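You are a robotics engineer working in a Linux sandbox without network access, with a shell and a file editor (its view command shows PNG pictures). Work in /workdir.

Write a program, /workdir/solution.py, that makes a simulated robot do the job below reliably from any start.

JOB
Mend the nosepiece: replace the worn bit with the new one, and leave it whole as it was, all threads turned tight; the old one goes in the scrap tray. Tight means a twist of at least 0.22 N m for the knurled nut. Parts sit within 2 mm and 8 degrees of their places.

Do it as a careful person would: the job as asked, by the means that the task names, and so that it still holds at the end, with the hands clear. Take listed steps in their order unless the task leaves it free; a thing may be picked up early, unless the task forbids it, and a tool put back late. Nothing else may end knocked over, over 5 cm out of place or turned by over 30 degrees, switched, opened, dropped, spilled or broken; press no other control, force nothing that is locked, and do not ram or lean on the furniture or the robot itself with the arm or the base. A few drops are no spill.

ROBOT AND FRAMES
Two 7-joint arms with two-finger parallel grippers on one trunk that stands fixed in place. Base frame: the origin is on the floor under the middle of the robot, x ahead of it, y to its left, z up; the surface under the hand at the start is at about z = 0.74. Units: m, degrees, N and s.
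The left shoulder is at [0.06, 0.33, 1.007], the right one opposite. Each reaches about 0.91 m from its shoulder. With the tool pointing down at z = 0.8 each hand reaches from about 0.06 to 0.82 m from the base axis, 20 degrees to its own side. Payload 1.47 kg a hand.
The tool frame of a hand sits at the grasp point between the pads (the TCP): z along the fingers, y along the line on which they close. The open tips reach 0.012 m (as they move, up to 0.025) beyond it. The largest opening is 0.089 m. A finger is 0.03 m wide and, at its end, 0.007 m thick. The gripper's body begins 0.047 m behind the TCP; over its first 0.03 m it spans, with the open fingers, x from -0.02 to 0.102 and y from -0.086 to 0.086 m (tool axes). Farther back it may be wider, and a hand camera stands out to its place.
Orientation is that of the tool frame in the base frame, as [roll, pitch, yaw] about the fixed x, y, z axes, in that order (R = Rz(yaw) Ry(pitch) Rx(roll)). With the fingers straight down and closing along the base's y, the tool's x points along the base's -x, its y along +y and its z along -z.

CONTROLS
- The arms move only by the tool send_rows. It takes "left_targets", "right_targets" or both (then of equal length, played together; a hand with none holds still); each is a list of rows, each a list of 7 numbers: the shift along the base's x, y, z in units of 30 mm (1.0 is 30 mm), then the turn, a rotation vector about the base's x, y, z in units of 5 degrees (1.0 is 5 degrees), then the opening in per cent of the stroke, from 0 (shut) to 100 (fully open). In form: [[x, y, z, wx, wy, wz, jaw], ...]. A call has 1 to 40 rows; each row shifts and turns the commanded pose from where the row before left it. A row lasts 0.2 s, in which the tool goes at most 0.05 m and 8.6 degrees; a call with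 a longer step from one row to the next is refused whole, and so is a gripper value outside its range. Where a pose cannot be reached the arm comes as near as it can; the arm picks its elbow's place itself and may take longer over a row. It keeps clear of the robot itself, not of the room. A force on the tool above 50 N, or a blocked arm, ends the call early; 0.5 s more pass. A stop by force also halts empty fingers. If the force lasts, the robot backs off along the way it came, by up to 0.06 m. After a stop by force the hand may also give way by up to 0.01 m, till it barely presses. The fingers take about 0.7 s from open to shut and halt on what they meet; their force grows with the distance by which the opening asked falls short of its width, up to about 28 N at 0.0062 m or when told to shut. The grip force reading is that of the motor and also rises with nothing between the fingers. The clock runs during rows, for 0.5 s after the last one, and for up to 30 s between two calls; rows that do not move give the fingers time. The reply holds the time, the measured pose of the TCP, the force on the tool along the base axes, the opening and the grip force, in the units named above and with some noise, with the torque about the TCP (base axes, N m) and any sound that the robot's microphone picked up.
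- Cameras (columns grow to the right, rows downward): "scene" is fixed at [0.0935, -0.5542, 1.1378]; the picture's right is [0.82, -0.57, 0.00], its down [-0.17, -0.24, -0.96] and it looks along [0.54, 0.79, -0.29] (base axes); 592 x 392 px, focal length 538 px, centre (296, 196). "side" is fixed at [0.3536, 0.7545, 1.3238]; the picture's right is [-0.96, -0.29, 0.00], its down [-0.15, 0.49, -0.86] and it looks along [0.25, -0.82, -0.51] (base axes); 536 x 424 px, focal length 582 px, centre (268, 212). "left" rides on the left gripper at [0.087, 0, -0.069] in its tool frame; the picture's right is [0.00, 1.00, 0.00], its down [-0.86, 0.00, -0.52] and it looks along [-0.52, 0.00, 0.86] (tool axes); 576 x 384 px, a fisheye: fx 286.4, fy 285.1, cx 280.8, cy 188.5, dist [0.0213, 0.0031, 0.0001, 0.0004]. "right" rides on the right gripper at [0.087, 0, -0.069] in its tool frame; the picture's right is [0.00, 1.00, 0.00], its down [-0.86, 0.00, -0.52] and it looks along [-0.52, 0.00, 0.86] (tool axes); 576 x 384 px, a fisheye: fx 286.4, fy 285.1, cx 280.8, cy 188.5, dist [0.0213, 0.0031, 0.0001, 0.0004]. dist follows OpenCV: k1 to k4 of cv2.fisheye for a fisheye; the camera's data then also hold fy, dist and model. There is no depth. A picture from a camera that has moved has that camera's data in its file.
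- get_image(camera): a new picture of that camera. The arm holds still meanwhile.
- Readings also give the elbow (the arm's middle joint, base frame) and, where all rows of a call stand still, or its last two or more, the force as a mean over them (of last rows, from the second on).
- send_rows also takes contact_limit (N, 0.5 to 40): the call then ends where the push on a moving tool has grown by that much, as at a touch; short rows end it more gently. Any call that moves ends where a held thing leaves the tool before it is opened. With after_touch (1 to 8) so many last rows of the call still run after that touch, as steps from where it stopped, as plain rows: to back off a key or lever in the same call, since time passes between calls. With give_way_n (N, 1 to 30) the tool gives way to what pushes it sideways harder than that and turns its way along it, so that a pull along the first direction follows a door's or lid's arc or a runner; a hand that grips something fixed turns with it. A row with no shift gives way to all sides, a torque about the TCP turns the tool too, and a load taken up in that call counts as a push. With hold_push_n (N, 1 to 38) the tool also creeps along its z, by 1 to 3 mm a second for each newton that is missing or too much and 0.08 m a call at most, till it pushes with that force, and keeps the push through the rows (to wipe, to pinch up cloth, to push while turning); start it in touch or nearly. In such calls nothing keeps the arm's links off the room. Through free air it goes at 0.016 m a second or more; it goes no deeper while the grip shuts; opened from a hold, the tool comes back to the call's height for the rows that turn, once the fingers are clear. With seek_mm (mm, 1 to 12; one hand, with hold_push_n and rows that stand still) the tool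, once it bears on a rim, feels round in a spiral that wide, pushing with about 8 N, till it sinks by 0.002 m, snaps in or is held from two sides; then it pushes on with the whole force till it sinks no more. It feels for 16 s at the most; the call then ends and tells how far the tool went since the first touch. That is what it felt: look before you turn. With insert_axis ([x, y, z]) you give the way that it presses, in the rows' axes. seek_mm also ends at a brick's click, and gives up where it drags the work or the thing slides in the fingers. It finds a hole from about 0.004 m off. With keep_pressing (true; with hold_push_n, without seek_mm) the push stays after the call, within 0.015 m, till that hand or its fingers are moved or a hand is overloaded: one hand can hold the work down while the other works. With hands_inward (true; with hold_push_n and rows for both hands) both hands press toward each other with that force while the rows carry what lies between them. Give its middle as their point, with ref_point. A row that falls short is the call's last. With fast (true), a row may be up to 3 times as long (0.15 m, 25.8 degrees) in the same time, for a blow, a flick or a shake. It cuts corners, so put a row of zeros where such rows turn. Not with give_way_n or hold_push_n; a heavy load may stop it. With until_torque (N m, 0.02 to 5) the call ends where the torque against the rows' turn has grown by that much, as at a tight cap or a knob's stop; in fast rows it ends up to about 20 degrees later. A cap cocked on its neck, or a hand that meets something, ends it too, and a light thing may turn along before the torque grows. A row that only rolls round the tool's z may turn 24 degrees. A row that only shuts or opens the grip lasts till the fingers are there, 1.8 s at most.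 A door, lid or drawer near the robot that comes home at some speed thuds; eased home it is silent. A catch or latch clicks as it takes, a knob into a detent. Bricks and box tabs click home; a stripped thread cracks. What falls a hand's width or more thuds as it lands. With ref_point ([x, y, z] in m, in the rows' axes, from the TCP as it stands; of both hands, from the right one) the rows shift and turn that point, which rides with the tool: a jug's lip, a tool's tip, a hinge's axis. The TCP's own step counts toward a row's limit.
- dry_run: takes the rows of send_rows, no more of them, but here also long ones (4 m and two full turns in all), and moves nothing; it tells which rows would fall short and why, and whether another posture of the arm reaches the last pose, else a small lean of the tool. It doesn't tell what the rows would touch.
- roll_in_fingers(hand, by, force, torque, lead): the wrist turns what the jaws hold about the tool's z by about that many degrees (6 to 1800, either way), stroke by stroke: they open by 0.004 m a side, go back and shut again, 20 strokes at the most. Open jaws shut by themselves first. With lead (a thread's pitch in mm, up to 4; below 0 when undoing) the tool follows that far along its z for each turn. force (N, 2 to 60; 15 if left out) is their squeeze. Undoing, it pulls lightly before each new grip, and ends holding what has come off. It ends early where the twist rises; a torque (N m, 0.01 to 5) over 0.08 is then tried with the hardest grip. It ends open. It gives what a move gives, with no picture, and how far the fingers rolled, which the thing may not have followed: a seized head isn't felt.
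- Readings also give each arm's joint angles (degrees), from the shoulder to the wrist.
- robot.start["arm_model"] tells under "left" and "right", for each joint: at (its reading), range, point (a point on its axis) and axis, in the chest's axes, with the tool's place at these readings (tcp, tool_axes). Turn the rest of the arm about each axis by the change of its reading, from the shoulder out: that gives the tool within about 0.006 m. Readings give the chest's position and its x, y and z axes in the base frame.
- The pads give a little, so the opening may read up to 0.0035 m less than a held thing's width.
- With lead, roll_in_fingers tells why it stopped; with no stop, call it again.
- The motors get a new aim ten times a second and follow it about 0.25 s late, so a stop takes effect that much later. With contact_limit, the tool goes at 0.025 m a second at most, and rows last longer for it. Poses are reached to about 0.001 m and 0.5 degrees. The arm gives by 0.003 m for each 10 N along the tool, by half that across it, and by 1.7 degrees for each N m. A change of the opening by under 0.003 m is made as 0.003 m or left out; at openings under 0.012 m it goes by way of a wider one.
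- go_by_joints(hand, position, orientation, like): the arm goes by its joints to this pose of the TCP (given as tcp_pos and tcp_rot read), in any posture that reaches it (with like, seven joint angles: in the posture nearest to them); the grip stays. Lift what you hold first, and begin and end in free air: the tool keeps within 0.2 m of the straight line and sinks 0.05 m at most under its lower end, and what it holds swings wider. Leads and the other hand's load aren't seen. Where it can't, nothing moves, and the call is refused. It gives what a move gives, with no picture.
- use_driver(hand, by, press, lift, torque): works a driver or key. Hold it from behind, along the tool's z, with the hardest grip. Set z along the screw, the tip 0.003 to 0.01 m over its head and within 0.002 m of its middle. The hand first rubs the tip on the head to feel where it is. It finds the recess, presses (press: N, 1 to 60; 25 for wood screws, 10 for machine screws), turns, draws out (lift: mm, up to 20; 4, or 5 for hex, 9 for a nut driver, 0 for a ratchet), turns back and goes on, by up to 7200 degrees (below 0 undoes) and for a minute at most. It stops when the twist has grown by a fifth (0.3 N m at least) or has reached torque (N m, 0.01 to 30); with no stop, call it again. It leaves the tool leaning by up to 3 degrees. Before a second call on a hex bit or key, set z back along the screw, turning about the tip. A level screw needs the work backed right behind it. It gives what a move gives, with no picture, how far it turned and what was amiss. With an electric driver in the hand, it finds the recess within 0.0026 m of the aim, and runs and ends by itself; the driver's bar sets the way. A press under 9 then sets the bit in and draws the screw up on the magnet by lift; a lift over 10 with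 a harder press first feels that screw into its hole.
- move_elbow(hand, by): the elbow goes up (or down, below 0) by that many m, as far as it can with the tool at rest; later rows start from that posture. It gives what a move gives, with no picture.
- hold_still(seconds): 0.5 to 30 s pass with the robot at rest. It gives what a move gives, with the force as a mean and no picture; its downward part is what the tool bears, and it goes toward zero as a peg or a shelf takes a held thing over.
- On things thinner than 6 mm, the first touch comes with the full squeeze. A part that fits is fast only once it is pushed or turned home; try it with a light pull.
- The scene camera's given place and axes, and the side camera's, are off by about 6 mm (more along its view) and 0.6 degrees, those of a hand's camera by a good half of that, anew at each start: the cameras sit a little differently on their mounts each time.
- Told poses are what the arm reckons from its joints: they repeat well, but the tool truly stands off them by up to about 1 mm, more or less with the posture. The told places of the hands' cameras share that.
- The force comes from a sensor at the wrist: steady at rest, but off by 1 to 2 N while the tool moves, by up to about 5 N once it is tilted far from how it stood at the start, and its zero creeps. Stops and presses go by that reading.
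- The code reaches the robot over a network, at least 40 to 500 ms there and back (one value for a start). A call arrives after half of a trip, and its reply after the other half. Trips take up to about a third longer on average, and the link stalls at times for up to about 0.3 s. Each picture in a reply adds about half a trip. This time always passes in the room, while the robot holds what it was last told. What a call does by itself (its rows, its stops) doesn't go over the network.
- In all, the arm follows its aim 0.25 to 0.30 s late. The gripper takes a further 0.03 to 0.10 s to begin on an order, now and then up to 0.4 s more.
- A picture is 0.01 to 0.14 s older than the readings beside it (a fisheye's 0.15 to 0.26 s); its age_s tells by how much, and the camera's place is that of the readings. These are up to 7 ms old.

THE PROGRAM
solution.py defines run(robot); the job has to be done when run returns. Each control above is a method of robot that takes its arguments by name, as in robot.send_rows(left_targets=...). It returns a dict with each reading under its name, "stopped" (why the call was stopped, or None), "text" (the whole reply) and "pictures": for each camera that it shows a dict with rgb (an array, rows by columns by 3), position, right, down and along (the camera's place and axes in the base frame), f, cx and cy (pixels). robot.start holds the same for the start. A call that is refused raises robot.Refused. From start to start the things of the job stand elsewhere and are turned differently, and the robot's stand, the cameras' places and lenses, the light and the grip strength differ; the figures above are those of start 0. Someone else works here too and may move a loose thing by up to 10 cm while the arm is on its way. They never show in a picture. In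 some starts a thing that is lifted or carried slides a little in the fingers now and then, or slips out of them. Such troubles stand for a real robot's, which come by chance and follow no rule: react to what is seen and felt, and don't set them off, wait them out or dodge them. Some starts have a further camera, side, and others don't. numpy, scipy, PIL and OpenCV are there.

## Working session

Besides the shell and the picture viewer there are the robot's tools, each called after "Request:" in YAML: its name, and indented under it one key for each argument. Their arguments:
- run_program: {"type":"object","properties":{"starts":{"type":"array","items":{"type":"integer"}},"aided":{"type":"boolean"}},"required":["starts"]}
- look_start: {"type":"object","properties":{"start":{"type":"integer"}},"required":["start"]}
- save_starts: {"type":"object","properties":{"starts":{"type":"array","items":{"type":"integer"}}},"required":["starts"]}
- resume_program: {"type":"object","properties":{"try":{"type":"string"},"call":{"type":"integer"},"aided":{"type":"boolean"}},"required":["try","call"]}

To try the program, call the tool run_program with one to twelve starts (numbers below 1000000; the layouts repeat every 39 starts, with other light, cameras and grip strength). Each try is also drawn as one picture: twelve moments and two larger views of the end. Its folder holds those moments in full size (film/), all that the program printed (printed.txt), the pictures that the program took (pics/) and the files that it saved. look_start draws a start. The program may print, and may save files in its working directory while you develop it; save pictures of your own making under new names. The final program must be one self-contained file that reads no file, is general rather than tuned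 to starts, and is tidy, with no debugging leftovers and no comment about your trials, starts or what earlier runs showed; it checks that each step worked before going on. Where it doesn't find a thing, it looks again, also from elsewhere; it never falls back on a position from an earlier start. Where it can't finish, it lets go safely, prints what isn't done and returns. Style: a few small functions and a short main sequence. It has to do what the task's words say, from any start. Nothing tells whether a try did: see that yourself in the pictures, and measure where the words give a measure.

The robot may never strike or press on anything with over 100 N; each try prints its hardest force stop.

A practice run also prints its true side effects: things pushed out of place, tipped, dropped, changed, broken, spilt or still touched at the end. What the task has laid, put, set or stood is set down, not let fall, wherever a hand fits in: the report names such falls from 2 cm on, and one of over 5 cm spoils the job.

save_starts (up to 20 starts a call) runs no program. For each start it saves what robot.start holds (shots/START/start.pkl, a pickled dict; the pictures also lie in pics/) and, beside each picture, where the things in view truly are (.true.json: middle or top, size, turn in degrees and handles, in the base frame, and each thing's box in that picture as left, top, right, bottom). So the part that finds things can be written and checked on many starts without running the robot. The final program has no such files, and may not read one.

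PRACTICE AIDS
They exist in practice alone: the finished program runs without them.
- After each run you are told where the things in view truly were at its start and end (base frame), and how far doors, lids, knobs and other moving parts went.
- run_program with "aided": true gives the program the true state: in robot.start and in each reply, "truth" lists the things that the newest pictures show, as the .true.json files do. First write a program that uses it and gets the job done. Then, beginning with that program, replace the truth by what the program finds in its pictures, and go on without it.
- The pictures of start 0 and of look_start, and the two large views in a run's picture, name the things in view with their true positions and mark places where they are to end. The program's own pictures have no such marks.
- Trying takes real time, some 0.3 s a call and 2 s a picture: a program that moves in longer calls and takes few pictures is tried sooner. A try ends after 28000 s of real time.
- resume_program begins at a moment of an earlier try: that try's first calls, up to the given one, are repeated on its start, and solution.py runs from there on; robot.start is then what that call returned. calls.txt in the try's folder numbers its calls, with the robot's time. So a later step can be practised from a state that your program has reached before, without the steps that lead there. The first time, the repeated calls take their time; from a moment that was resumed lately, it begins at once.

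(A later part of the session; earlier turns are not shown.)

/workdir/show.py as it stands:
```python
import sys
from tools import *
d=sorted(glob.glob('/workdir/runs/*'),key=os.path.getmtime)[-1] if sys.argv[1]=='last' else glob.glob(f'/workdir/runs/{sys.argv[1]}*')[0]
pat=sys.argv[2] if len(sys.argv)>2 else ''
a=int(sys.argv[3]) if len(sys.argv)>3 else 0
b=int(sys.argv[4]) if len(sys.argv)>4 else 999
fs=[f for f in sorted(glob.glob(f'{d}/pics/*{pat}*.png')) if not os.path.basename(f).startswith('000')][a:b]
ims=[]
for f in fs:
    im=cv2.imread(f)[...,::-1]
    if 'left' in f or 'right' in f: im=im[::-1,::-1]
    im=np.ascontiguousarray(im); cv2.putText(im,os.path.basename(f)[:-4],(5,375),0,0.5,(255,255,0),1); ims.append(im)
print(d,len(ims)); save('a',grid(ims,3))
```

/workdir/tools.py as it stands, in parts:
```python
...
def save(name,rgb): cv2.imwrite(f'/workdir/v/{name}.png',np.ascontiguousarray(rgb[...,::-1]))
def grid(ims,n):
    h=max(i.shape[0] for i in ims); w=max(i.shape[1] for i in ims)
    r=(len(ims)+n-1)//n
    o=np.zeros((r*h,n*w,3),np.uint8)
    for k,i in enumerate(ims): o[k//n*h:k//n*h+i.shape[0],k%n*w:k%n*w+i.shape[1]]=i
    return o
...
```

View /workdir/start0/pics/000_scene.png

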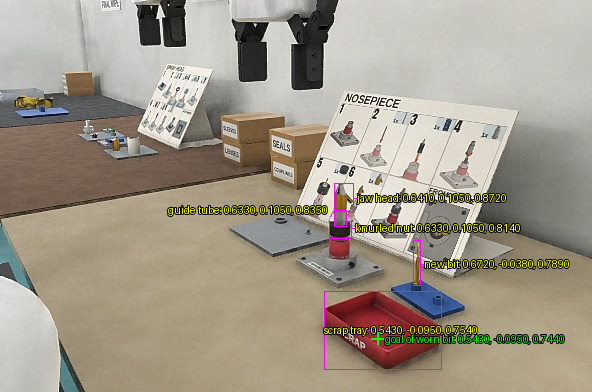

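```bash
cd /workdir; cat > lib2.py <<'EOF'
import numpy as np, cv2
from scipy.spatial.transform import Rotation as Rot

DOWN = Rot.from_euler('xyz', [180, 0, 180], degrees=True)
STROKE = 0.089
UP = np.array([0., 0., 1.])

def heading(deg): return np.array([np.cos(np.radians(deg)), np.sin(np.radians(deg))])
def rotation(att):
    yaw, lx, ly = att
    return Rot.from_rotvec([ly, -lx, 0], degrees=True) * Rot.from_euler('z', yaw, degrees=True) * DOWN
def attitude(yaw=0., lean=0., toward=0.): return np.array([yaw, *(lean * heading(toward))])

class Lost(Exception): pass
class Trouble(Exception): pass

class Arm:
    def __init__(s, robot, hand):
        s.robot, s.hand, s.r = robot, hand, robot.start
        s.jaw = 100. if s.r[hand + '_gripper_force'] > -1 and s.opening > 0.085 else (0. if s.r[hand + '_gripper_force'] > 10 else s.opening / STROKE * 100)
        s.aim, s.att = s.pos, s.measured_attitude(120. if hand == 'left' else -120.)
        s.held = None; s.quiet = False; s.truth = s.r.get('truth', [])
    @property
    def pos(s): return np.array(s.r[s.hand + '_tcp_pos'])
    @property
    def rot(s): return Rot.from_euler('xyz', s.r[s.hand + '_tcp_rot'], degrees=True)
    @property
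    def force(s): return np.array(s.r.get(s.hand + '_mean force', s.r[s.hand + '_ft_force']))
    @property
    def opening(s): return s.r[s.hand + '_opening']
    def measured_attitude(s, near):
        z = s.rot.apply(UP); h = np.hypot(*z[:2])
        lean = z[:2] / max(h, 1e-9) * np.degrees(np.arctan2(h, -z[2]))
        yaw = (rotation([0, *lean]).inv() * s.rot).as_rotvec(degrees=True)[2] * -1
        return np.array([near + (yaw - near + 180) % 360 - 180, *lean])
    def log(s, tag=''):
        if s.quiet: return
        r, h = s.r, s.hand
        ex = [l for l in r['text'].split('\n') if l and not l.startswith(('left', 'right', 'chest', 'time_s', 'truth'))]
        rel = ''
        if s.held:
            t = get(r, s.held)
            if t: rel = f"{s.held}: {np.round((np.array(t['centre']) - s.pos) * 1000).astype(int)} tilt {t['tilt']} yaw {t['yaw']}"
        print(r['time_s'], tag, r[h+'_tcp_pos'], np.round(s.measured_attitude(s.att[0]), 1), 'F', r[h+'_ft_force'], 'Tz', r[h+'_torque'][2], 'op', r[h+'_opening'], r[h+'_gripper_force'], rel, [e[:200] for e in ex] or '')
    def send(s, rows, tag='', **kw):
        s.r = s.robot.send_rows(**{s.hand + '_targets': [list(map(float, x)) for x in rows]}, **kw)
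        s.log(tag)
        if s.held and 'left the tool' in (s.r['stopped'] or ''):
            s.aim, s.att = s.pos, s.measured_attitude(s.att[0])
            raise Lost(s.held)
        return s.r['stopped']
    def move(s, to=None, att=None, step=0.03, turn=8., width=None, still=0, **kw):
        if width is not None: s.jaw = float(np.clip(width / STROKE * 100, 0, 100))
        to = s.aim if to is None else np.array(to, float)
        att = s.att if att is None else np.array(att, float)
        a0, p0 = s.att, s.aim
        n = int(max(1, np.ceil(np.linalg.norm(to - p0) / step), np.ceil((abs(att[0] - a0[0]) + np.linalg.norm((att - a0)[1:])) / turn)))
        R = [rotation(a0 + (att - a0) * i / n) for i in range(n + 1)]
        rows = [[*((to - p0) / n / 0.03), *((R[i + 1] * R[i].inv()).as_rotvec(degrees=True) / 5), s.jaw] for i in range(n)]
        rows += [[0] * 6 + [s.jaw]] * still
        s.aim, s.att = to, att
        for i in range(0, len(rows), 40):
            stop = s.send(rows[i:i + 40], **kw)
            if stop:
                s.aim, s.att = s.pos, s.measured_attitude((a0[0] + att[0]) / 2)
                if 'contact_limit' in kw or 'until_torque' in kw: return stop
                raise Trouble(stop)
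        if np.linalg.norm(s.pos - to) > 0.006 or np.degrees((s.rot * rotation(att).inv()).magnitude()) > 4:
            s.aim, s.att = s.pos, s.measured_attitude(att[0])
            raise Trouble('pose not reached')
        if np.linalg.norm(s.force) < 2: s.aim = to + 0.3 * (s.pos - to)
    def shift(s, d, **kw): return s.move(s.aim + d, **kw)
    def height(s, z, **kw): return s.move([*s.aim[:2], z], **kw)
    def grip(s, width, tag='grip'):
        s.jaw = float(np.clip(width / STROKE * 100, 0, 100))
        s.send([[0] * 6 + [s.jaw]], tag)
    def press(s, force, n=5, tag='press', **kw):
        stop = s.send([[0] * 6 + [s.jaw]] * n, tag, hold_push_n=force, **kw)
        s.aim = s.pos
        return stop
    def look(s, cam=None):
        r = s.robot.get_image(camera=cam or s.hand); s.truth = r.get('truth', [])
        return r['pictures'][cam or s.hand]

def get(r, name):
    for t in (r if isinstance(r, list) else r.get('truth', [])):
        if t['name'] == name and 'centre' in t: return t
def tr(r, names=('jaw head','knurled nut','guide tube','return spring','worn bit','new bit','scrap tray')):
    print('   TRUTH', '; '.join(f"{t['name']} {t['centre']} y{t['yaw']} t{t['tilt']}" for t in (r if isinstance(r, list) else r.get('truth', [])) if t['name'] in names and 'centre' in t))
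EOF
python - <<'EOF'
exec(open('/workdir/lib2.py').read())
class S: pass
for att in ([30,0,0],[200,20,-10],[-40,0,35]):
    R=rotation(att); print(np.round(R.apply(UP),2), np.round(R.apply([1,0,0]),2))
    a=Arm.__new__(Arm); a.hand='left'; a.r={'left_tcp_rot':R.as_euler('xyz',degrees=True)}
    print(a.measured_attitude(120))
EOF
cat > v2a.py <<'EOF'
SH = np.array([0.06, 0.33])
def take(L, name, xy, z, width, top=0.93):
    L.move([*xy, max(top, L.pos[2])], attitude(0), width=width + 0.016, tag='above ' + name)
    L.move([*xy, z + 0.03]); L.move([*xy, z], contact_limit=6, step=0.005)
    L.grip(0); L.held = name; L.look(); L.log('held')
    if abs(L.opening - width) > 0.003: raise Trouble('bad grip ' + name)
    L.aim = np.array([*L.pos[:2], L.aim[2]])
def park(L, xy, z, width):
    L.move([*xy, L.aim[2]], tag='carry'); L.move([*xy, z + 0.008], tag='lower')
    L.shift([0, 0, -0.016], contact_limit=2.5, step=0.002, tag='touch')
    p = L.pos; L.held = None
    L.grip(width + 0.016); L.move([*xy, 0.93]); L.look(); tr(L.truth)
    return p
def retry(L, f, name):
    for k in range(3):
        try: return f()
        except Lost:
            L.held = None; L.look(); print('LOST', name); tr(L.truth)
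            L.grip(0.05)
            t = get(L.truth, name)
            if not t or t['tilt'] > 8 or np.linalg.norm(np.array(t['centre'][:2]) - L.pos[:2]) > 0.012: raise
def unscrew(L, A):
    L.move([*A, 0.93], attitude(0), width=0.052); L.move([*A, 0.835], contact_limit=6)
    for k in range(10):
        z = 0.835 + 0.00055 * k
        L.grip(0)
        L.move([*A, z + 0.0007], attitude(180), turn=15, tag='undo')
        if k >= 5:
            f0 = L.force[2]; z0 = L.pos[2]
            L.move([*A, z + 0.0035], step=0.001, still=2, tag='pull')
            if L.force[2] > -2.5:
                return
            L.move([*A, z + 0.0007])
        L.grip(0.046); L.move([*A, z + 0.00055], attitude(0), turn=23)
    raise Trouble('nut stuck')
def disassemble(robot, L, A):
    slot = lambda dx, dy: A + [dx, 0.19 + dy]
    P = {}
    def jaw():
        take(L, 'jaw head', A, 0.879, 0.022)
        L.height(0.895, step=0.003); L.height(0.925, step=0.01)
        P['jaw head'] = park(L, slot(-0.045, -0.058), 0.777, 0.022)
    retry(L, jaw, 'jaw head')
    unscrew(L, A)
    L.height(0.838); L.grip(0.052); L.move([*A, 0.838], attitude(0), turn=23)
    def nut():
        L.move([*A, 0.838], attitude(0)); L.grip(0); L.held = 'knurled nut'; L.look(); L.log('held')
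        L.move([*A, 0.85], step=0.003); L.move([*A, 0.925], step=0.008)
        P['knurled nut'] = park(L, slot(-0.045, 0.058), 0.776, 0.036)
    retry(L, nut, 'knurled nut')
    def tube():
        take(L, 'guide tube', A, 0.851, 0.019)
        L.height(0.881, step=0.004); L.look(); tr(L.truth)
        L.height(0.90, step=0.004); L.look(); tr(L.truth)
        L.height(0.935, step=0.008)
        P['guide tube'] = park(L, slot(-0.045, 0), 0.791, 0.019)
    retry(L, tube, 'guide tube')
    def spring():
        take(L, 'return spring', A, 0.8455, 0.012)
        L.height(0.93, step=0.008)
        P['return spring'] = park(L, slot(0.03, 0.004), 0.7845, 0.012)
    retry(L, spring, 'return spring')
    return P
EOF
cat lib2.py v2a.py > solution.py; cat >> solution.py <<'EOF'
def run(robot):
    L = Arm(robot, 'left'); Rr = Arm(robot, 'right')
    A = np.array(get(robot.start, 'guide tube')['centre'][:2]); tr(robot.start)
    Rr.move([0.30, -0.45, 1.10])
    L.move([A[0] - 0.05, A[1] + 0.03, 0.98], attitude(0))
    L.move([*A, 0.94]); L.look(); tr(L.truth)
    try: P = disassemble(robot, L, A); print(P)
    except (Lost, Trouble) as e: print('GIVE UP', repr(e))
EOF
```

```text
[-0.  0. -1.] [-0.87 -0.5   0.  ]
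[ 3.00000000e+01 -9.19549448e-21  1.59270636e-20]
[ 0.34 -0.17 -0.92] [0.89 0.37 0.26]
[200.  20. -10.]
[ 0.    0.57 -0.82] [-0.77  0.53  0.37]
[-4.00000000e+01  1.52429664e-14  3.50000000e+01]
```

Request:
run_program:
  starts: [1,2,3]
  aided: true

```text
start 1: the program ran to its end; ended at 87 s after 49 calls; force stops 0; side effects: nose nut is still touched; picture: runs/015_start1/film.png
truly, at the start (base frame, m): new bit middle [0.671, -0.155, 0.789], turned -91.0 degrees; guide tube middle [0.633, 0.005, 0.835], turned -90.0 degrees; knurled nut middle [0.633, 0.005, 0.814], turned -90.0 degrees; jaw head middle [0.641, 0.005, 0.872], turned -90.0 degrees; scrap tray top [0.543, -0.195, 0.744], turned -90.0 degrees; scrap tray middle [0.543, -0.195, 0.754], turned -90.0 degrees; kitting board middle [0.633, 0.195, 0.748], turned -90.0 degrees; kitting board middle [0.67, -0.18, 0.749], turned -91.0 degrees
truly, at the end (base frame, m): new bit middle [0.671, -0.155, 0.789], turned -91.0 degrees; guide tube middle [0.633, 0.005, 0.835], turned -90.0 degrees; knurled nut middle [0.633, 0.005, 0.818], turned -89.0 degrees; jaw head middle [0.597, 0.137, 0.769], turned -90.0 degrees; worn bit middle [0.633, 0.005, 0.837], turned -90.0 degrees; scrap tray top [0.543, -0.195, 0.744], turned -90.0 degrees; leaflet middle [0.839, -0.003, 0.873], turned -89.0 degrees; kitting board middle [0.67, -0.18, 0.749], turned -91.0 degrees; kitting board middle [0.633, 0.195, 0.748], turned -90.0 degrees; scrap tray middle [0.543, -0.195, 0.754], turned -90.0 degrees
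8372] [180.3   0.   -0.2] F [2.5, -0.3, 2.3] Tz -0.04 op 0.036 27.9  
45.3 grip [0.6325, 0.0052, 0.8362] [179.8  -0.   -0.2] F [0.0, 0.4, 0.2] Tz 0.0 op 0.0464 0.0  
47.6  [0.632, 0.0046, 0.8359] [-0.3  0.   0.1] F [-0.2, 0.0, 0.1] Tz 0.0 op 0.0464 0.0  
49.4 grip [0.6324, 0.005, 0.8363] [-0.1  0.1  0.2] F [0.9, -0.1, 0.1] Tz 0.02 op 0.036 28.2  
52.5 undo [0.6334, 0.0049, 0.8373] [ 1.802e+02  2.000e-01 -1.000e-01] F [3.0, -0.5, -0.4] Tz -0.03 op 0.036 28.1  
53.7 grip [0.6322, 0.0051, 0.8379] [ 1.8e+02  2.0e-01 -1.0e-01] F [0.1, 0.2, 0.0] Tz 0.0 op 0.0464 0.1  
56.2  [0.6328, 0.0053, 0.8379] [-0.1  0.1  0.1] F [-0.1, 0.3, 0.4] Tz 0.0 op 0.0464 0.0  
57.3 grip [0.633, 0.005, 0.8377] [0.1 0.1 0. ] F [0.0, 0.3, 0.7] Tz 0.01 op 0.036 27.6  
60.5 undo [0.6327, 0.005, 0.8384] [180.   0.  -0.] F [-0.8, 0.3, 3.0] Tz -0.01 op 0.036 27.5  
61.7 grip [0.6329, 0.005, 0.8372] [180.   0.  -0.] F [-0.1, 0.1, 0.3] Tz 0.01 op 0.0464 0.1  
64.0  [0.632, 0.0051, 0.8374] [-0.1  0.   0.1] F [-0.2, 0.4, 0.3] Tz 0.0 op 0.0464 0.1  
65.4 grip [0.6321, 0.0051, 0.8375] [0. 0. 0.] F [0.1, 0.3, 0.5] Tz -0.01 op 0.036 27.6  
68.5 undo [0.6336, 0.005, 0.8384] [ 1.803e+02  3.000e-01 -1.000e-01] F [2.2, -0.8, 0.4] Tz -0.04 op 0.036 27.9  
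69.7 grip [0.6327, 0.0047, 0.8385] [ 1.798e+02  2.000e-01 -1.000e-01] F [-0.1, 0.1, 0.1] Tz 0.0 op 0.0464 0.1  
72.1  [0.6326, 0.0044, 0.8396] [-0.3  0.1 -0. ] F [0.1, 0.0, 0.5] Tz 0.0 op 0.0464 0.0  
73.8 grip [0.6326, 0.0049, 0.839] [-0.1  0.   0.2] F [-0.1, 0.3, 0.3] Tz 0.0 op 0.036 27.2  
76.9 undo [0.6332, 0.005, 0.8399] [ 1.801e+02  2.000e-01 -1.000e-01] F [2.5, 0.2, 2.5] Tz -0.02 op 0.036 27.7  
78.7 pull [0.6332, 0.0051, 0.8399] [180.1   0.2  -0.2] F [4.0, -0.5, -0.6] Tz -0.03 op 0.036 27.7  
79.6  [0.6331, 0.0051, 0.8399] [180.1   0.2  -0.3] F [2.5, 0.1, 2.4] Tz -0.01 op 0.036 27.6  
80.8 grip [0.6329, 0.0047, 0.8383] [1.801e+02 1.000e-01 2.000e-01] F [0.0, 0.5, 0.0] Tz 0.0 op 0.0524 0.0  
83.2  [0.6329, 0.0044, 0.8384] [-0.3 -0.  -0. ] F [0.1, 0.2, 0.4] Tz 0.0 op 0.0524 0.0  
84.1  [0.633, 0.0051, 0.8381] [0. 0. 0.] F [-0.1, 0.2, 0.1] Tz 0.0 op 0.0524 0.1  
85.5 grip [0.633, 0.0048, 0.8382] [0. 0. 0.] F [0.0, -0.5, 0.3] Tz -0.01 op 0.036 27.8  
85.5 held [0.633, 0.0048, 0.8382] [0. 0. 0.] F [0.0, -0.5, 0.3] Tz -0.01 op 0.036 27.8 knurled nut: [  0   0 -20] tilt 0 yaw -89.0 
87.3  [0.633, 0.0048, 0.8383] [-0.  -0.2  0.1] F [8.9, -4.9, -16.9] Tz 0.01 op 0.036 27.8 knurled nut: [  0   0 -20] tilt 0 yaw -89.0 
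GIVE UP Trouble('pose not reached')

start 2: the program ran to its end; ended at 157 s after 83 calls; force stops 0; side effects: nose bit worn is still touched; picture: runs/015_start2/film.png
truly, at the start (base frame, m): new bit middle [0.667, 0.014, 0.789], turned -97.0 degrees; guide tube middle [0.633, 0.155, 0.835], turned -90.0 degrees; knurled nut middle [0.633, 0.155, 0.814], turned -90.0 degrees; jaw head middle [0.641, 0.155, 0.872], turned -90.0 degrees; scrap tray top [0.543, -0.045, 0.744], turned -90.0 degrees; scrap tray middle [0.543, -0.045, 0.754], turned -90.0 degrees; kitting board middle [0.633, 0.345, 0.748], turned -90.0 degrees
truly, at the end (base frame, m): new bit middle [0.667, 0.014, 0.789], turned -97.0 degrees; guide tube middle [0.587, 0.345, 0.775], turned -90.0 degrees; knurled nut middle [0.588, 0.402, 0.757], turned 92.0 degrees; jaw head middle [0.596, 0.288, 0.769], turned -90.0 degrees; worn bit middle [0.633, 0.155, 0.837], turned -90.0 degrees; scrap tray top [0.543, -0.045, 0.744], turned -90.0 degrees; leaflet middle [0.823, 0.107, 0.873], turned -89.0 degrees; kitting board middle [0.664, -0.011, 0.749], turned -97.0 degrees; kitting board middle [0.633, 0.345, 0.748], turned -90.0 degrees; scrap tray middle [0.543, -0.045, 0.754], turned -90.0 degrees
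 -1   0 -16] tilt 0 yaw -90.0 
133.9  [0.6326, 0.155, 0.881] [ 0. -0.  0.] F [-0.1, 0.0, -0.7] Tz -0.01 op 0.0189 27.8 guide tube: [ -1   0 -16] tilt 0 yaw -90.0 
   TRUTH new bit [0.667, 0.014, 0.789] y-97.0 t0; guide tube [0.632, 0.155, 0.865] y-90.0 t0; knurled nut [0.588, 0.402, 0.757] y92.0 t0; jaw head [0.596, 0.288, 0.769] y-90.0 t0; worn bit [0.633, 0.155, 0.837] y-90.0 t0; scrap tray [0.543, -0.045, 0.754] y-90.0 t0
136.2  [0.6326, 0.1542, 0.9008] [ 0. -0.  0.] F [0.0, -0.1, -0.7] Tz 0.0 op 0.0189 28.3 guide tube: [ -1   0 -16] tilt 0 yaw -90.0 
   TRUTH new bit [0.667, 0.014, 0.789] y-97.0 t0; guide tube [0.632, 0.154, 0.885] y-90.0 t0; knurled nut [0.588, 0.402, 0.757] y92.0 t0; jaw head [0.596, 0.288, 0.769] y-90.0 t0; worn bit [0.633, 0.155, 0.837] y-90.0 t0; scrap tray [0.543, -0.045, 0.754] y-90.0 t0
138.4  [0.6331, 0.1547, 0.9354] [ 0. -0.  0.] F [-0.1, 0.0, -0.7] Tz -0.01 op 0.0189 28.3 guide tube: [  0   0 -15] tilt 0 yaw -90.0 
140.7 carry [0.5878, 0.3449, 0.9359] [-0.1  0.1  0.1] F [-0.2, -0.4, -0.4] Tz 0.01 op 0.0189 28.0 guide tube: [ -1   0 -15] tilt 0 yaw -90.0 
142.5 lower [0.5878, 0.3451, 0.7991] [0.  0.1 0.1] F [-0.2, -0.2, -0.6] Tz -0.01 op 0.0189 27.9 guide tube: [ -1   0 -15] tilt 0 yaw -90.0 
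144.7 touch [0.5881, 0.3449, 0.7904] [0.  0.1 0.1] F [0.1, -0.2, 0.4] Tz 0.0 op 0.0189 27.5 guide tube: [ -1   0 -15] tilt 0 yaw -90.0 ["stopped in row 7 (left hand): the force on the tool changed by as much as was asked; the commanded pose now lies on the row's line, as far along as the tool got"]
145.9 grip [0.5881, 0.3449, 0.7904] [0.  0.1 0.1] F [-0.2, -0.3, 0.1] Tz 0.0 op 0.0352 0.0  
147.7  [0.5885, 0.3457, 0.9304] [0.  0.2 0.1] F [0.1, 0.1, 0.1] Tz -0.01 op 0.0352 0.0  
   TRUTH new bit [0.667, 0.014, 0.789] y-97.0 t0; guide tube [0.587, 0.345, 0.775] y-90.0 t0; knurled nut [0.588, 0.402, 0.757] y92.0 t0; jaw head [0.596, 0.288, 0.769] y-90.0 t0; worn bit [0.633, 0.155, 0.837] y-90.0 t0; scrap tray [0.543, -0.045, 0.754] y-90.0 t0
151.2 above return spring [0.6331, 0.1559, 0.93] [0.  0.1 0. ] F [0.0, 0.0, 0.0] Tz 0.01 op 0.0284 0.0  
152.4  [0.6333, 0.1548, 0.8757] [-0.1  0.1 -0. ] F [0.1, -0.3, 0.2] Tz 0.01 op 0.0284 0.1  
154.7  [0.6326, 0.1553, 0.8449] [ 0. -0.  0.] F [0.0, -0.1, 0.2] Tz 0.0 op 0.0284 0.0  
156.9 grip [0.6327, 0.1554, 0.845] [ 0. -0.  0.] F [-0.1, 0.0, 0.2] Tz 0.0 op 0.006 27.7  
156.9 held [0.6327, 0.1554, 0.845] [ 0. -0.  0.] F [-0.1, 0.0, 0.2] Tz 0.0 op 0.006 27.7  
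GIVE UP Trouble('bad grip return spring')

start 3: the program ran to its end; ended at 162 s after 90 calls; force stops 0; side effects: none; picture: runs/015_start3/film.png
truly, at the start (base frame, m): new bit middle [0.757, 0.037, 0.789], turned -80.0 degrees; guide tube middle [0.633, 0.055, 0.835], turned -90.0 degrees; knurled nut middle [0.633, 0.055, 0.814], turned -90.0 degrees; jaw head middle [0.641, 0.055, 0.872], turned -90.0 degrees; scrap tray top [0.543, -0.145, 0.744], turned -90.0 degrees; scrap tray middle [0.543, -0.145, 0.754], turned -90.0 degrees
truly, at the end (base frame, m): new bit middle [0.757, 0.037, 0.789], turned -80.0 degrees; return spring middle [0.664, 0.249, 0.759], turned -95.0 degrees; guide tube middle [0.589, 0.244, 0.775], turned -90.0 degrees; knurled nut middle [0.588, 0.302, 0.757], turned 95.0 degrees; jaw head middle [0.596, 0.187, 0.769], turned -90.0 degrees; worn bit middle [0.633, 0.055, 0.837], turned -91.0 degrees; scrap tray top [0.543, -0.145, 0.744], turned -90.0 degrees; kitting board middle [0.633, 0.245, 0.748], turned -90.0 degrees; kitting board middle [0.761, 0.013, 0.749], turned -80.0 degrees; leaflet middle [0.917, 0.072, 0.873], turned -91.0 degrees; seals carton middle [0.923, 0.558, 0.845], turned -92.0 degrees; couplings carton middle [0.923, 0.552, 0.775], turned -90.0 degrees; scrap tray middle [0.543, -0.145, 0.754], turned -90.0 degrees
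 lies on the row's line, as far along as the tool got"]
139.5 grip [0.5881, 0.2446, 0.7913] [-0.   0.1 -0.2] F [0.1, -0.5, 0.2] Tz 0.01 op 0.0352 0.1  
141.4  [0.5873, 0.2449, 0.9297] [ 0.1  0.1 -0.2] F [0.0, -0.2, 0.0] Tz 0.0 op 0.0352 0.0  
   TRUTH new bit [0.757, 0.037, 0.789] y-80.0 t0; return spring [0.633, 0.054, 0.82] y-95.0 t0; guide tube [0.589, 0.244, 0.775] y-90.0 t0; knurled nut [0.588, 0.302, 0.757] y95.0 t0; jaw head [0.596, 0.187, 0.769] y-90.0 t0; worn bit [0.633, 0.055, 0.837] y-91.0 t0; scrap tray [0.543, -0.145, 0.754] y-90.0 t0
144.1 above return spring [0.634, 0.0561, 0.9301] [ 0.1 -0.1  0.3] F [-0.1, -0.2, -0.2] Tz 0.0 op 0.0284 0.2  
145.4  [0.633, 0.0556, 0.8753] [-0.  -0.2  0.3] F [-0.1, -0.2, 0.0] Tz 0.01 op 0.0281 0.1  
147.4  [0.6331, 0.055, 0.8454] [-0.  -0.1  0.3] F [0.0, -0.2, 0.2] Tz 0.0 op 0.0281 0.1  
148.6 grip [0.6331, 0.055, 0.8452] [-0.  -0.1  0.3] F [0.0, -0.2, 0.3] Tz 0.0 op 0.012 27.8  
148.6 held [0.6331, 0.055, 0.8452] [-0.  -0.1  0.3] F [0.0, -0.2, 0.3] Tz 0.0 op 0.012 27.8 return spring: [  1   0 -25] tilt 0 yaw -95.0 
152.1  [0.6332, 0.055, 0.9302] [-0.  -0.1  0.3] F [0.0, -0.4, -0.3] Tz 0.01 op 0.012 27.7 return spring: [  1   0 -25] tilt 0 yaw -95.0 
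154.3 carry [0.6632, 0.2485, 0.9298] [-0.1 -0.2  0.2] F [-0.3, -0.3, 0.1] Tz 0.0 op 0.012 27.8 return spring: [  1  -1 -26] tilt 0 yaw -95.0 
156.2 lower [0.6631, 0.2485, 0.7927] [-0.  -0.1  0.3] F [0.0, -0.3, 0.0] Tz 0.01 op 0.012 28.2 return spring: [  1   1 -26] tilt 0 yaw -95.0 
158.3 touch [0.6636, 0.2488, 0.7844] [-0.  -0.1  0.3] F [0.2, -0.2, 0.4] Tz 0.01 op 0.012 27.7 return spring: [  0   0 -25] tilt 0 yaw -95.0 ["stopped in row 7 (left hand): the force on the tool changed by as much as was asked; the commanded pose now lies on the row's line, as far along as the tool got"]
159.6 grip [0.6635, 0.2488, 0.7844] [-0.  -0.1  0.3] F [0.0, -0.3, 0.2] Tz 0.01 op 0.0281 0.0  
161.5  [0.6628, 0.2487, 0.9296] [-0.  -0.2  0.3] F [0.3, -0.3, -0.2] Tz 0.0 op 0.0281 0.0  
   TRUTH new bit [0.757, 0.037, 0.789] y-80.0 t0; return spring [0.664, 0.249, 0.759] y-95.0 t0; guide tube [0.589, 0.244, 0.775] y-90.0 t0; knurled nut [0.588, 0.302, 0.757] y95.0 t0; jaw head [0.596, 0.187, 0.769] y-90.0 t0; worn bit [0.633, 0.055, 0.837] y-91.0 t0; scrap tray [0.543, -0.145, 0.754] y-90.0 t0
{'jaw head': array([0.5879, 0.1868, 0.7766]), 'knurled nut': array([0.5879, 0.3026, 0.776 ]), 'guide tube': array([0.5882, 0.2446, 0.7913]), 'return spring': array([0.6636, 0.2488, 0.7844])}
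```

```bash
cd /workdir; grep -n -A14 "above guide tube" runs/015_start2/printed.txt | cut -c1-220; grep -n -A10 "above guide tube" runs/015_start3/printed.txt | cut -c1-220;  grep -n  "pull" runs/015_start[23]/printed.txt | cut -c1-220; python show.py 015_start2 left 4 10
```

```text
64:125.4 above guide tube [0.6329, 0.1563, 0.9299] [ 0. -0.  0.] F [0.0, -0.2, 0.2] Tz 0.0 op 0.0352 0.1  
65-127.4  [0.6328, 0.1552, 0.8812] [ 0. -0.  0.] F [0.1, -0.1, 0.1] Tz 0.0 op 0.0352 0.1  
66-129.6  [0.6331, 0.1552, 0.8504] [ 0. -0.  0.] F [-0.1, -0.1, 0.0] Tz 0.01 op 0.0352 0.0  
67-131.1 grip [0.6332, 0.1553, 0.8505] [ 0. -0.  0.] F [0.0, 0.0, 0.1] Tz 0.0 op 0.0189 27.6  
68-131.1 held [0.6332, 0.1553, 0.8505] [ 0. -0.  0.] F [0.0, 0.0, 0.1] Tz 0.0 op 0.0189 27.6 guide tube: [ -1   0 -16] tilt 0 yaw -90.0 
69-133.9  [0.6326, 0.155, 0.881] [ 0. -0.  0.] F [-0.1, 0.0, -0.7] Tz -0.01 op 0.0189 27.8 guide tube: [ -1   0 -16] tilt 0 yaw -90.0 
70-   TRUTH new bit [0.667, 0.014, 0.789] y-97.0 t0; guide tube [0.632, 0.155, 0.865] y-90.0 t0; knurled nut [0.588, 0.402, 0.757] y92.0 t0; jaw head [0.596, 0.288, 0.769] y-90.0 t0; worn bit [0.633, 0.155, 0.837] y-90.0
71-136.2  [0.6326, 0.1542, 0.9008] [ 0. -0.  0.] F [0.0, -0.1, -0.7] Tz 0.0 op 0.0189 28.3 guide tube: [ -1   0 -16] tilt 0 yaw -90.0 
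72-   TRUTH new bit [0.667, 0.014, 0.789] y-97.0 t0; guide tube [0.632, 0.154, 0.885] y-90.0 t0; knurled nut [0.588, 0.402, 0.757] y92.0 t0; jaw head [0.596, 0.288, 0.769] y-90.0 t0; worn bit [0.633, 0.155, 0.837] y-90.0
73-138.4  [0.6331, 0.1547, 0.9354] [ 0. -0.  0.] F [-0.1, 0.0, -0.7] Tz -0.01 op 0.0189 28.3 guide tube: [  0   0 -15] tilt 0 yaw -90.0 
74-140.7 carry [0.5878, 0.3449, 0.9359] [-0.1  0.1  0.1] F [-0.2, -0.4, -0.4] Tz 0.01 op 0.0189 28.0 guide tube: [ -1   0 -15] tilt 0 yaw -90.0 
75-142.5 lower [0.5878, 0.3451, 0.7991] [0.  0.1 0.1] F [-0.2, -0.2, -0.6] Tz -0.01 op 0.0189 27.9 guide tube: [ -1   0 -15] tilt 0 yaw -90.0 
76-144.7 touch [0.5881, 0.3449, 0.7904] [0.  0.1 0.1] F [0.1, -0.2, 0.4] Tz 0.0 op 0.0189 27.5 guide tube: [ -1   0 -15] tilt 0 yaw -90.0 ["stopped in row 7 (left hand): the force on the tool changed by as much as was as
77-145.9 grip [0.5881, 0.3449, 0.7904] [0.  0.1 0.1] F [-0.2, -0.3, 0.1] Tz 0.0 op 0.0352 0.0  
78-147.7  [0.5885, 0.3457, 0.9304] [0.  0.2 0.1] F [0.1, 0.1, 0.1] Tz -0.01 op 0.0352 0.0  
64:120.0 above guide tube [0.6335, 0.0559, 0.9302] [0.2 0.1 0.2] F [0.1, -0.2, 0.2] Tz 0.01 op 0.0352 0.0  
65-121.2  [0.633, 0.0553, 0.8816] [0.2 0.1 0.1] F [0.1, -0.4, 0.5] Tz 0.01 op 0.0352 0.0  
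66-123.4  [0.6326, 0.055, 0.8516] [0.1 0.1 0.1] F [0.0, -0.2, 0.1] Tz 0.01 op 0.0352 0.0  
67-124.7 grip [0.6325, 0.055, 0.8513] [0.1 0.1 0.1] F [0.1, 0.0, 0.0] Tz 0.01 op 0.0188 27.9  
68-124.7 held [0.6325, 0.055, 0.8513] [0.1 0.1 0.1] F [0.1, 0.0, 0.0] Tz 0.01 op 0.0188 27.9 guide tube: [  1   0 -16] tilt 0 yaw -90.0 
69-127.6  [0.633, 0.0552, 0.8808] [0.1 0.1 0.1] F [0.0, -0.2, -0.8] Tz 0.01 op 0.0188 27.9 guide tube: [  1   0 -17] tilt 0 yaw -90.0 
70-   TRUTH new bit [0.757, 0.037, 0.789] y-80.0 t0; return spring [0.633, 0.055, 0.83] y-89.0 t0; guide tube [0.634, 0.055, 0.864] y-90.0 t0; knurled nut [0.588, 0.302, 0.757] y95.0 t0; jaw head [0.596, 0.187, 0.769] y-
71-129.9  [0.6331, 0.0549, 0.8997] [0.1 0.1 0.1] F [-0.2, -0.2, -0.9] Tz 0.0 op 0.0188 27.9 guide tube: [  1   0 -17] tilt 0 yaw -90.0 
72-   TRUTH new bit [0.757, 0.037, 0.789] y-80.0 t0; return spring [0.633, 0.055, 0.849] y-90.0 t1; guide tube [0.634, 0.055, 0.883] y-90.0 t0; knurled nut [0.588, 0.302, 0.757] y95.0 t0; jaw head [0.596, 0.187, 0.769] y
73-132.1  [0.6326, 0.0552, 0.9345] [0.1 0.1 0.1] F [0.0, -0.5, -0.7] Tz 0.01 op 0.0188 28.0 guide tube: [  0   0 -16] tilt 0 yaw -90.0 
74-134.4 carry [0.5873, 0.2452, 0.9343] [ 0.1  0.1 -0.3] F [0.1, -0.2, -0.6] Tz 0.01 op 0.0188 28.1 guide tube: [  1   0 -16] tilt 0 yaw -90.0 
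runs/015_start2/printed.txt:43:86.8 pull [0.635, 0.1544, 0.8382] [180.3   0.   -0.4] F [7.2, -4.0, -4.1] Tz -0.03 op 0.036 27.4  
runs/015_start2/printed.txt:49:98.8 pull [0.6333, 0.1552, 0.8431] [ 1.8e+02  1.0e-01 -2.0e-01] F [1.3, -0.3, 0.4] Tz 0.0 op 0.036 27.5  
runs/015_start3/printed.txt:43:82.8 pull [0.6333, 0.0551, 0.8384] [ 1.799e+02  1.000e-01 -1.000e-01] F [2.6, -1.1, -5.4] Tz 0.04 op 0.036 27.6  
runs/015_start3/printed.txt:49:94.5 pull [0.6335, 0.0549, 0.8408] [180.   0.  -0.] F [0.3, -0.2, -0.5] Tz 0.01 op 0.0356 26.9  
/workdir/runs/015_start2 6
```

View /workdir/v/a.png

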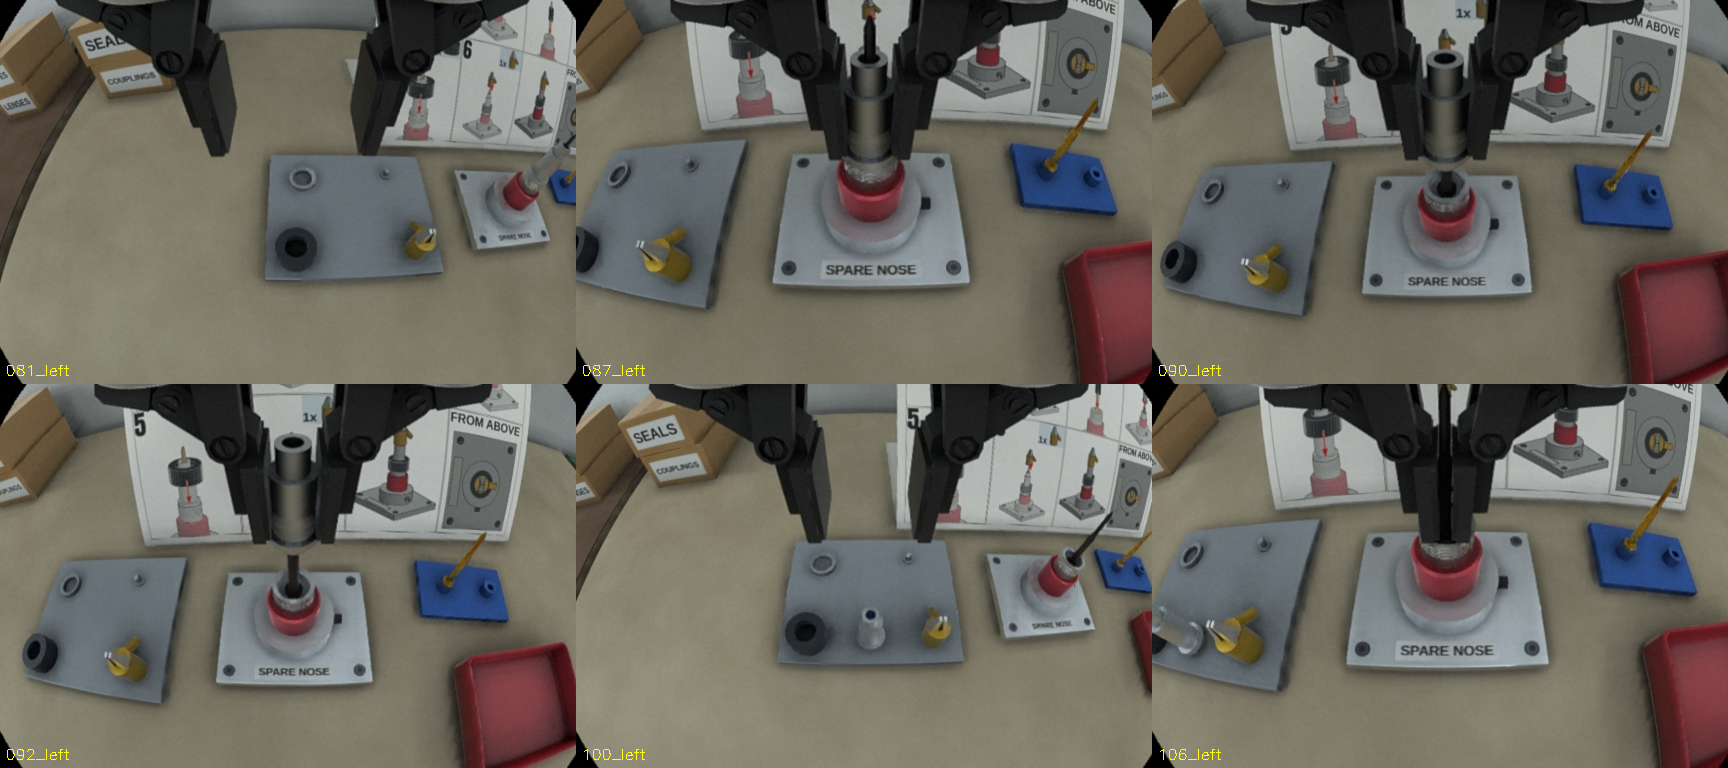

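```bash
cd /workdir; ls runs/015_start2/pics | grep png | tr '\n' ' '; ls runs/015_start3/pics | grep png| tr '\n' ' '; cat runs/015_start2/calls.txt | sed -n 80,100p | cut -c1-150; python - <<'EOF'
from tools import *
ims=[]
for run in ('015_start2','015_start3'):
    fs=[f for f in sorted(glob.glob(f'runs/{run}/pics/*left.png'))]
    for k,(x0,y0) in ((6,(240,60)),(7,(240,60)),(8,(240,60)),(9,(240,170))):
        im=cv2.imread(fs[k])[::-1,::-1,::-1]
        ims.append(cv2.resize(im[y0:y0+160,x0:x0+110],None,fx=3.5,fy=3.5,interpolation=cv2.INTER_CUBIC))
save('a',grid(ims,4))
EOF
```

```text
000_left.png 000_right.png 000_scene.png 000_side.png 005_left.png 011_left.png 021_left.png 071_left.png 081_left.png 087_left.png 090_left.png 092_left.png 100_left.png 106_left.png 000_left.png 000_right.png 000_scene.png 000_side.png 005_left.png 011_left.png 021_left.png 070_left.png 080_left.png 086_left.png 089_left.png 091_left.png 099_left.png 105_left.png 114_left.png 80 152.4 s send_rows
81 154.7 s send_rows
82 156.9 s send_rows
83 157.2 s get_image
```

View /workdir/v/a.png

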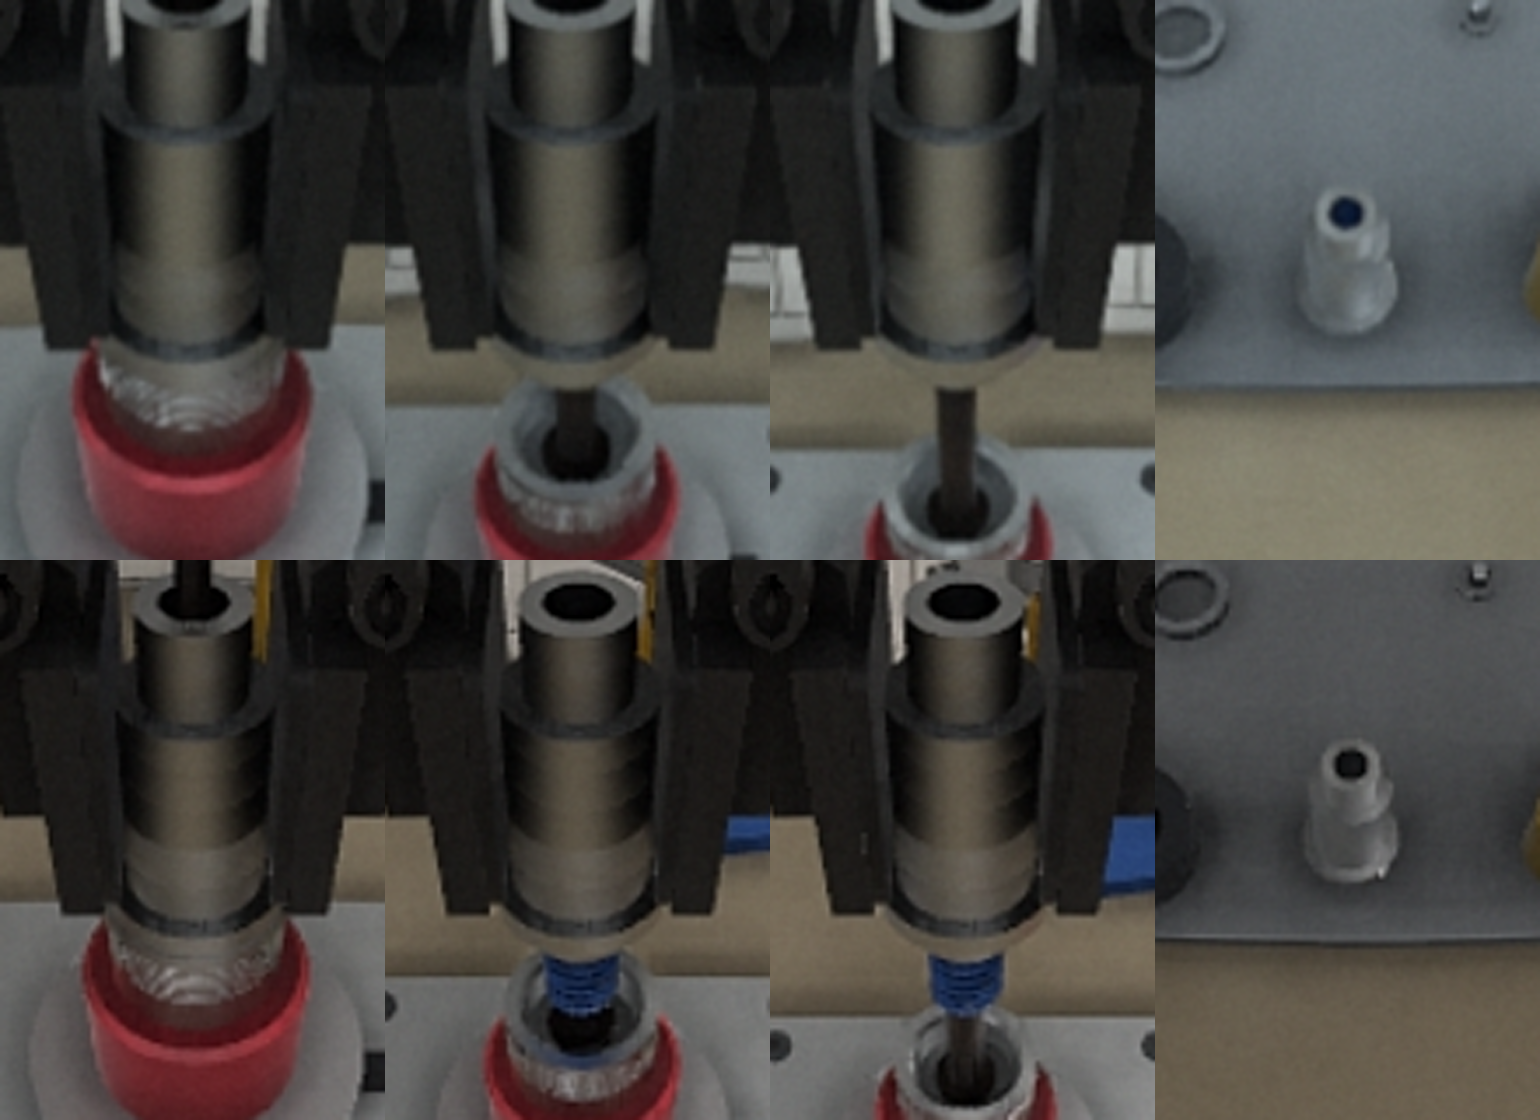

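```bash
cd /workdir; sed -n 60,72p runs/015_start2/calls.txt; cat lib2.py v2a.py > solution.py; cat >> solution.py <<'EOF'
def sp(L):
    L.look(); t = get(L.truth, 'return spring'); u = get(L.truth, 'guide tube')
    return (t['centre'][2], t['tilt'], t['yaw']) if t else None, u['centre'], L.pos.tolist(), L.force.tolist()
def run(robot):
    L = Arm(robot, 'left'); L.quiet = True
    A = np.array([0.6331, 0.155])
    for twist in (180, 0):
      for off in ([0, 0], [.0005, 0], [-.0005, 0], [0, .0005], [0, -.0005], [.001, 0], [-.001, 0], [0, 0.001]):
        L.move([*(A + off), 0.879], attitude(twist), step=0.0012 if twist else 0.004)
        print(twist, off, sp(L))
        L.move([*A, 0.864], attitude(0), turn=15)
        st = L.move([*A, 0.8505], contact_limit=4, step=0.003)
        if st: print('blocked', L.pos, L.force); L.press(6, seek_mm=2); print(L.r['text'][-200:], L.pos)
EOF
```

```text
60 119.5 s send_rows
61 121.6 s send_rows
62 121.9 s get_image
63 125.4 s send_rows
64 127.4 s send_rows
65 129.6 s send_rows
66 131.1 s send_rows
67 131.3 s get_image
68 133.9 s send_rows
69 134.2 s get_image
70 136.2 s send_rows
71 136.4 s get_image
72 138.4 s send_rows
```

Request:
resume_program:
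  try: "015_start2"
  call: 66
  aided: true

```text
start 2: the program ran to its end; ended at 294 s after 69 calls; force stops 0; side effects: nose guide is still touched; picture: runs/016_start2/film.png
truly, at the start (base frame, m): new bit middle [0.667, 0.014, 0.789], turned -97.0 degrees; guide tube middle [0.633, 0.155, 0.835], turned -90.0 degrees; knurled nut middle [0.633, 0.155, 0.814], turned -90.0 degrees; jaw head middle [0.641, 0.155, 0.872], turned -90.0 degrees; scrap tray top [0.543, -0.045, 0.744], turned -90.0 degrees; scrap tray middle [0.543, -0.045, 0.754], turned -90.0 degrees; kitting board middle [0.633, 0.345, 0.748], turned -90.0 degrees
truly, at the end (base frame, m): new bit middle [0.667, 0.014, 0.789], turned -97.0 degrees; return spring middle [0.632, 0.155, 0.82], turned -9.0 degrees; guide tube middle [0.633, 0.155, 0.836], turned -103.0 degrees; knurled nut middle [0.588, 0.402, 0.757], turned 92.0 degrees; jaw head middle [0.596, 0.288, 0.769], turned -90.0 degrees; scrap tray top [0.543, -0.045, 0.744], turned -90.0 degrees; leaflet middle [0.823, 0.107, 0.873], turned -89.0 degrees; kitting board middle [0.664, -0.011, 0.749], turned -97.0 degrees; kitting board middle [0.633, 0.345, 0.748], turned -90.0 degrees; scrap tray middle [0.543, -0.045, 0.754], turned -90.0 degrees
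55, 0.865], [0.6328, 0.155, 0.8793], [-0.2, 0.0, -0.8])
blocked [0.6339 0.1544 0.8631] [0.  0.  0.7]
01, 1.0068]
chest axes: [[1.0, 0.0, 0.0], [0.0, 1.0, 0.0], [0.0, 0.0, 1.0]]
stopped in row 5 (left hand): it sank and bears again, or is held from two sides; the commanded pose is now the measured one [0.6333 0.154  0.8505]
180 [0.001, 0] ((0.82, 0, -1.0), [0.632, 0.155, 0.864], [0.6333, 0.154, 0.8792], [-0.1, -0.2, -0.6])
blocked [0.6323 0.1538 0.8566] [-0.2  0.   0.5]
01, 1.0068]
chest axes: [[1.0, 0.0, 0.0], [0.0, 1.0, 0.0], [0.0, 0.0, 1.0]]
stopped in row 5 (left hand): it sank and bears again, or is held from two sides; the commanded pose is now the measured one [0.6333 0.1545 0.8506]
180 [-0.001, 0] ((0.82, 0, -1.0), [0.632, 0.155, 0.865], [0.6334, 0.1546, 0.8796], [-0.1, 0.0, -0.4])
blocked [0.6348 0.1542 0.863 ] [-0.2 -0.1  0.4]
01, 1.0068]
chest axes: [[1.0, 0.0, 0.0], [0.0, 1.0, 0.0], [0.0, 0.0, 1.0]]
stopped in row 5 (left hand): it sank and bears again, or is held from two sides; the commanded pose is now the measured one [0.6332 0.1535 0.8562]
180 [0, 0.001] ((0.82, 0, -8.0), [0.632, 0.156, 0.864], [0.6337, 0.1558, 0.8793], [0.1, -0.2, -0.7])
blocked [0.634  0.1554 0.8507] [ 0.1 -0.2  0.9]
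068]
chest axes: [[1.0, 0.0, 0.0001], [0.0, 1.0, 0.0], [-0.0001, 0.0, 1.0]]
stopped in row 5 (left hand): it sank and bears again, or is held from two sides; the commanded pose is now the measured one [0.6322 0.1548 0.8511]
0 [0, 0] (None, [0.633, 0.156, 0.863], [0.6333, 0.1559, 0.8791], [0.0, -0.1, -0.8])
blocked [0.6327 0.1547 0.8553] [-0.4  0.5 -0.1]
01, 1.0068]
chest axes: [[1.0, 0.0, 0.0], [0.0, 1.0, 0.0], [0.0, 0.0, 1.0]]
stopped in row 5 (left hand): it sank and bears again, or is held from two sides; the commanded pose is now the measured one [0.6338 0.1549 0.8504]
0 [0.0005, 0] ((0.82, 0, -8.0), [0.634, 0.155, 0.864], [0.634, 0.1552, 0.879], [0.0, -0.1, -0.5])
0 [-0.0005, 0] ((0.82, 0, -9.0), [0.633, 0.155, 0.864], [0.6333, 0.1548, 0.8796], [0.0, -0.2, -0.7])
0 [0, 0.0005] ((0.82, 0, -9.0), [0.633, 0.155, 0.864], [0.6331, 0.1554, 0.8794], [-0.2, 0.0, -0.6])
0 [0, -0.0005] ((0.82, 0, -9.0), [0.632, 0.155, 0.865], [0.6329, 0.1547, 0.8797], [-0.1, -0.1, -0.7])
0 [0.001, 0] ((0.82, 0, -9.0), [0.633, 0.155, 0.864], [0.6336, 0.1553, 0.8794], [-0.2, -0.2, -0.4])
0 [-0.001, 0] ((0.82, 0, -9.0), [0.632, 0.155, 0.865], [0.6324, 0.1552, 0.88], [-0.1, 0.0, -0.7])
0 [0, 0.001] ((0.82, 0, -9.0), [0.633, 0.156, 0.864], [0.6332, 0.1558, 0.8795], [-0.2, -0.2, -0.6])
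```

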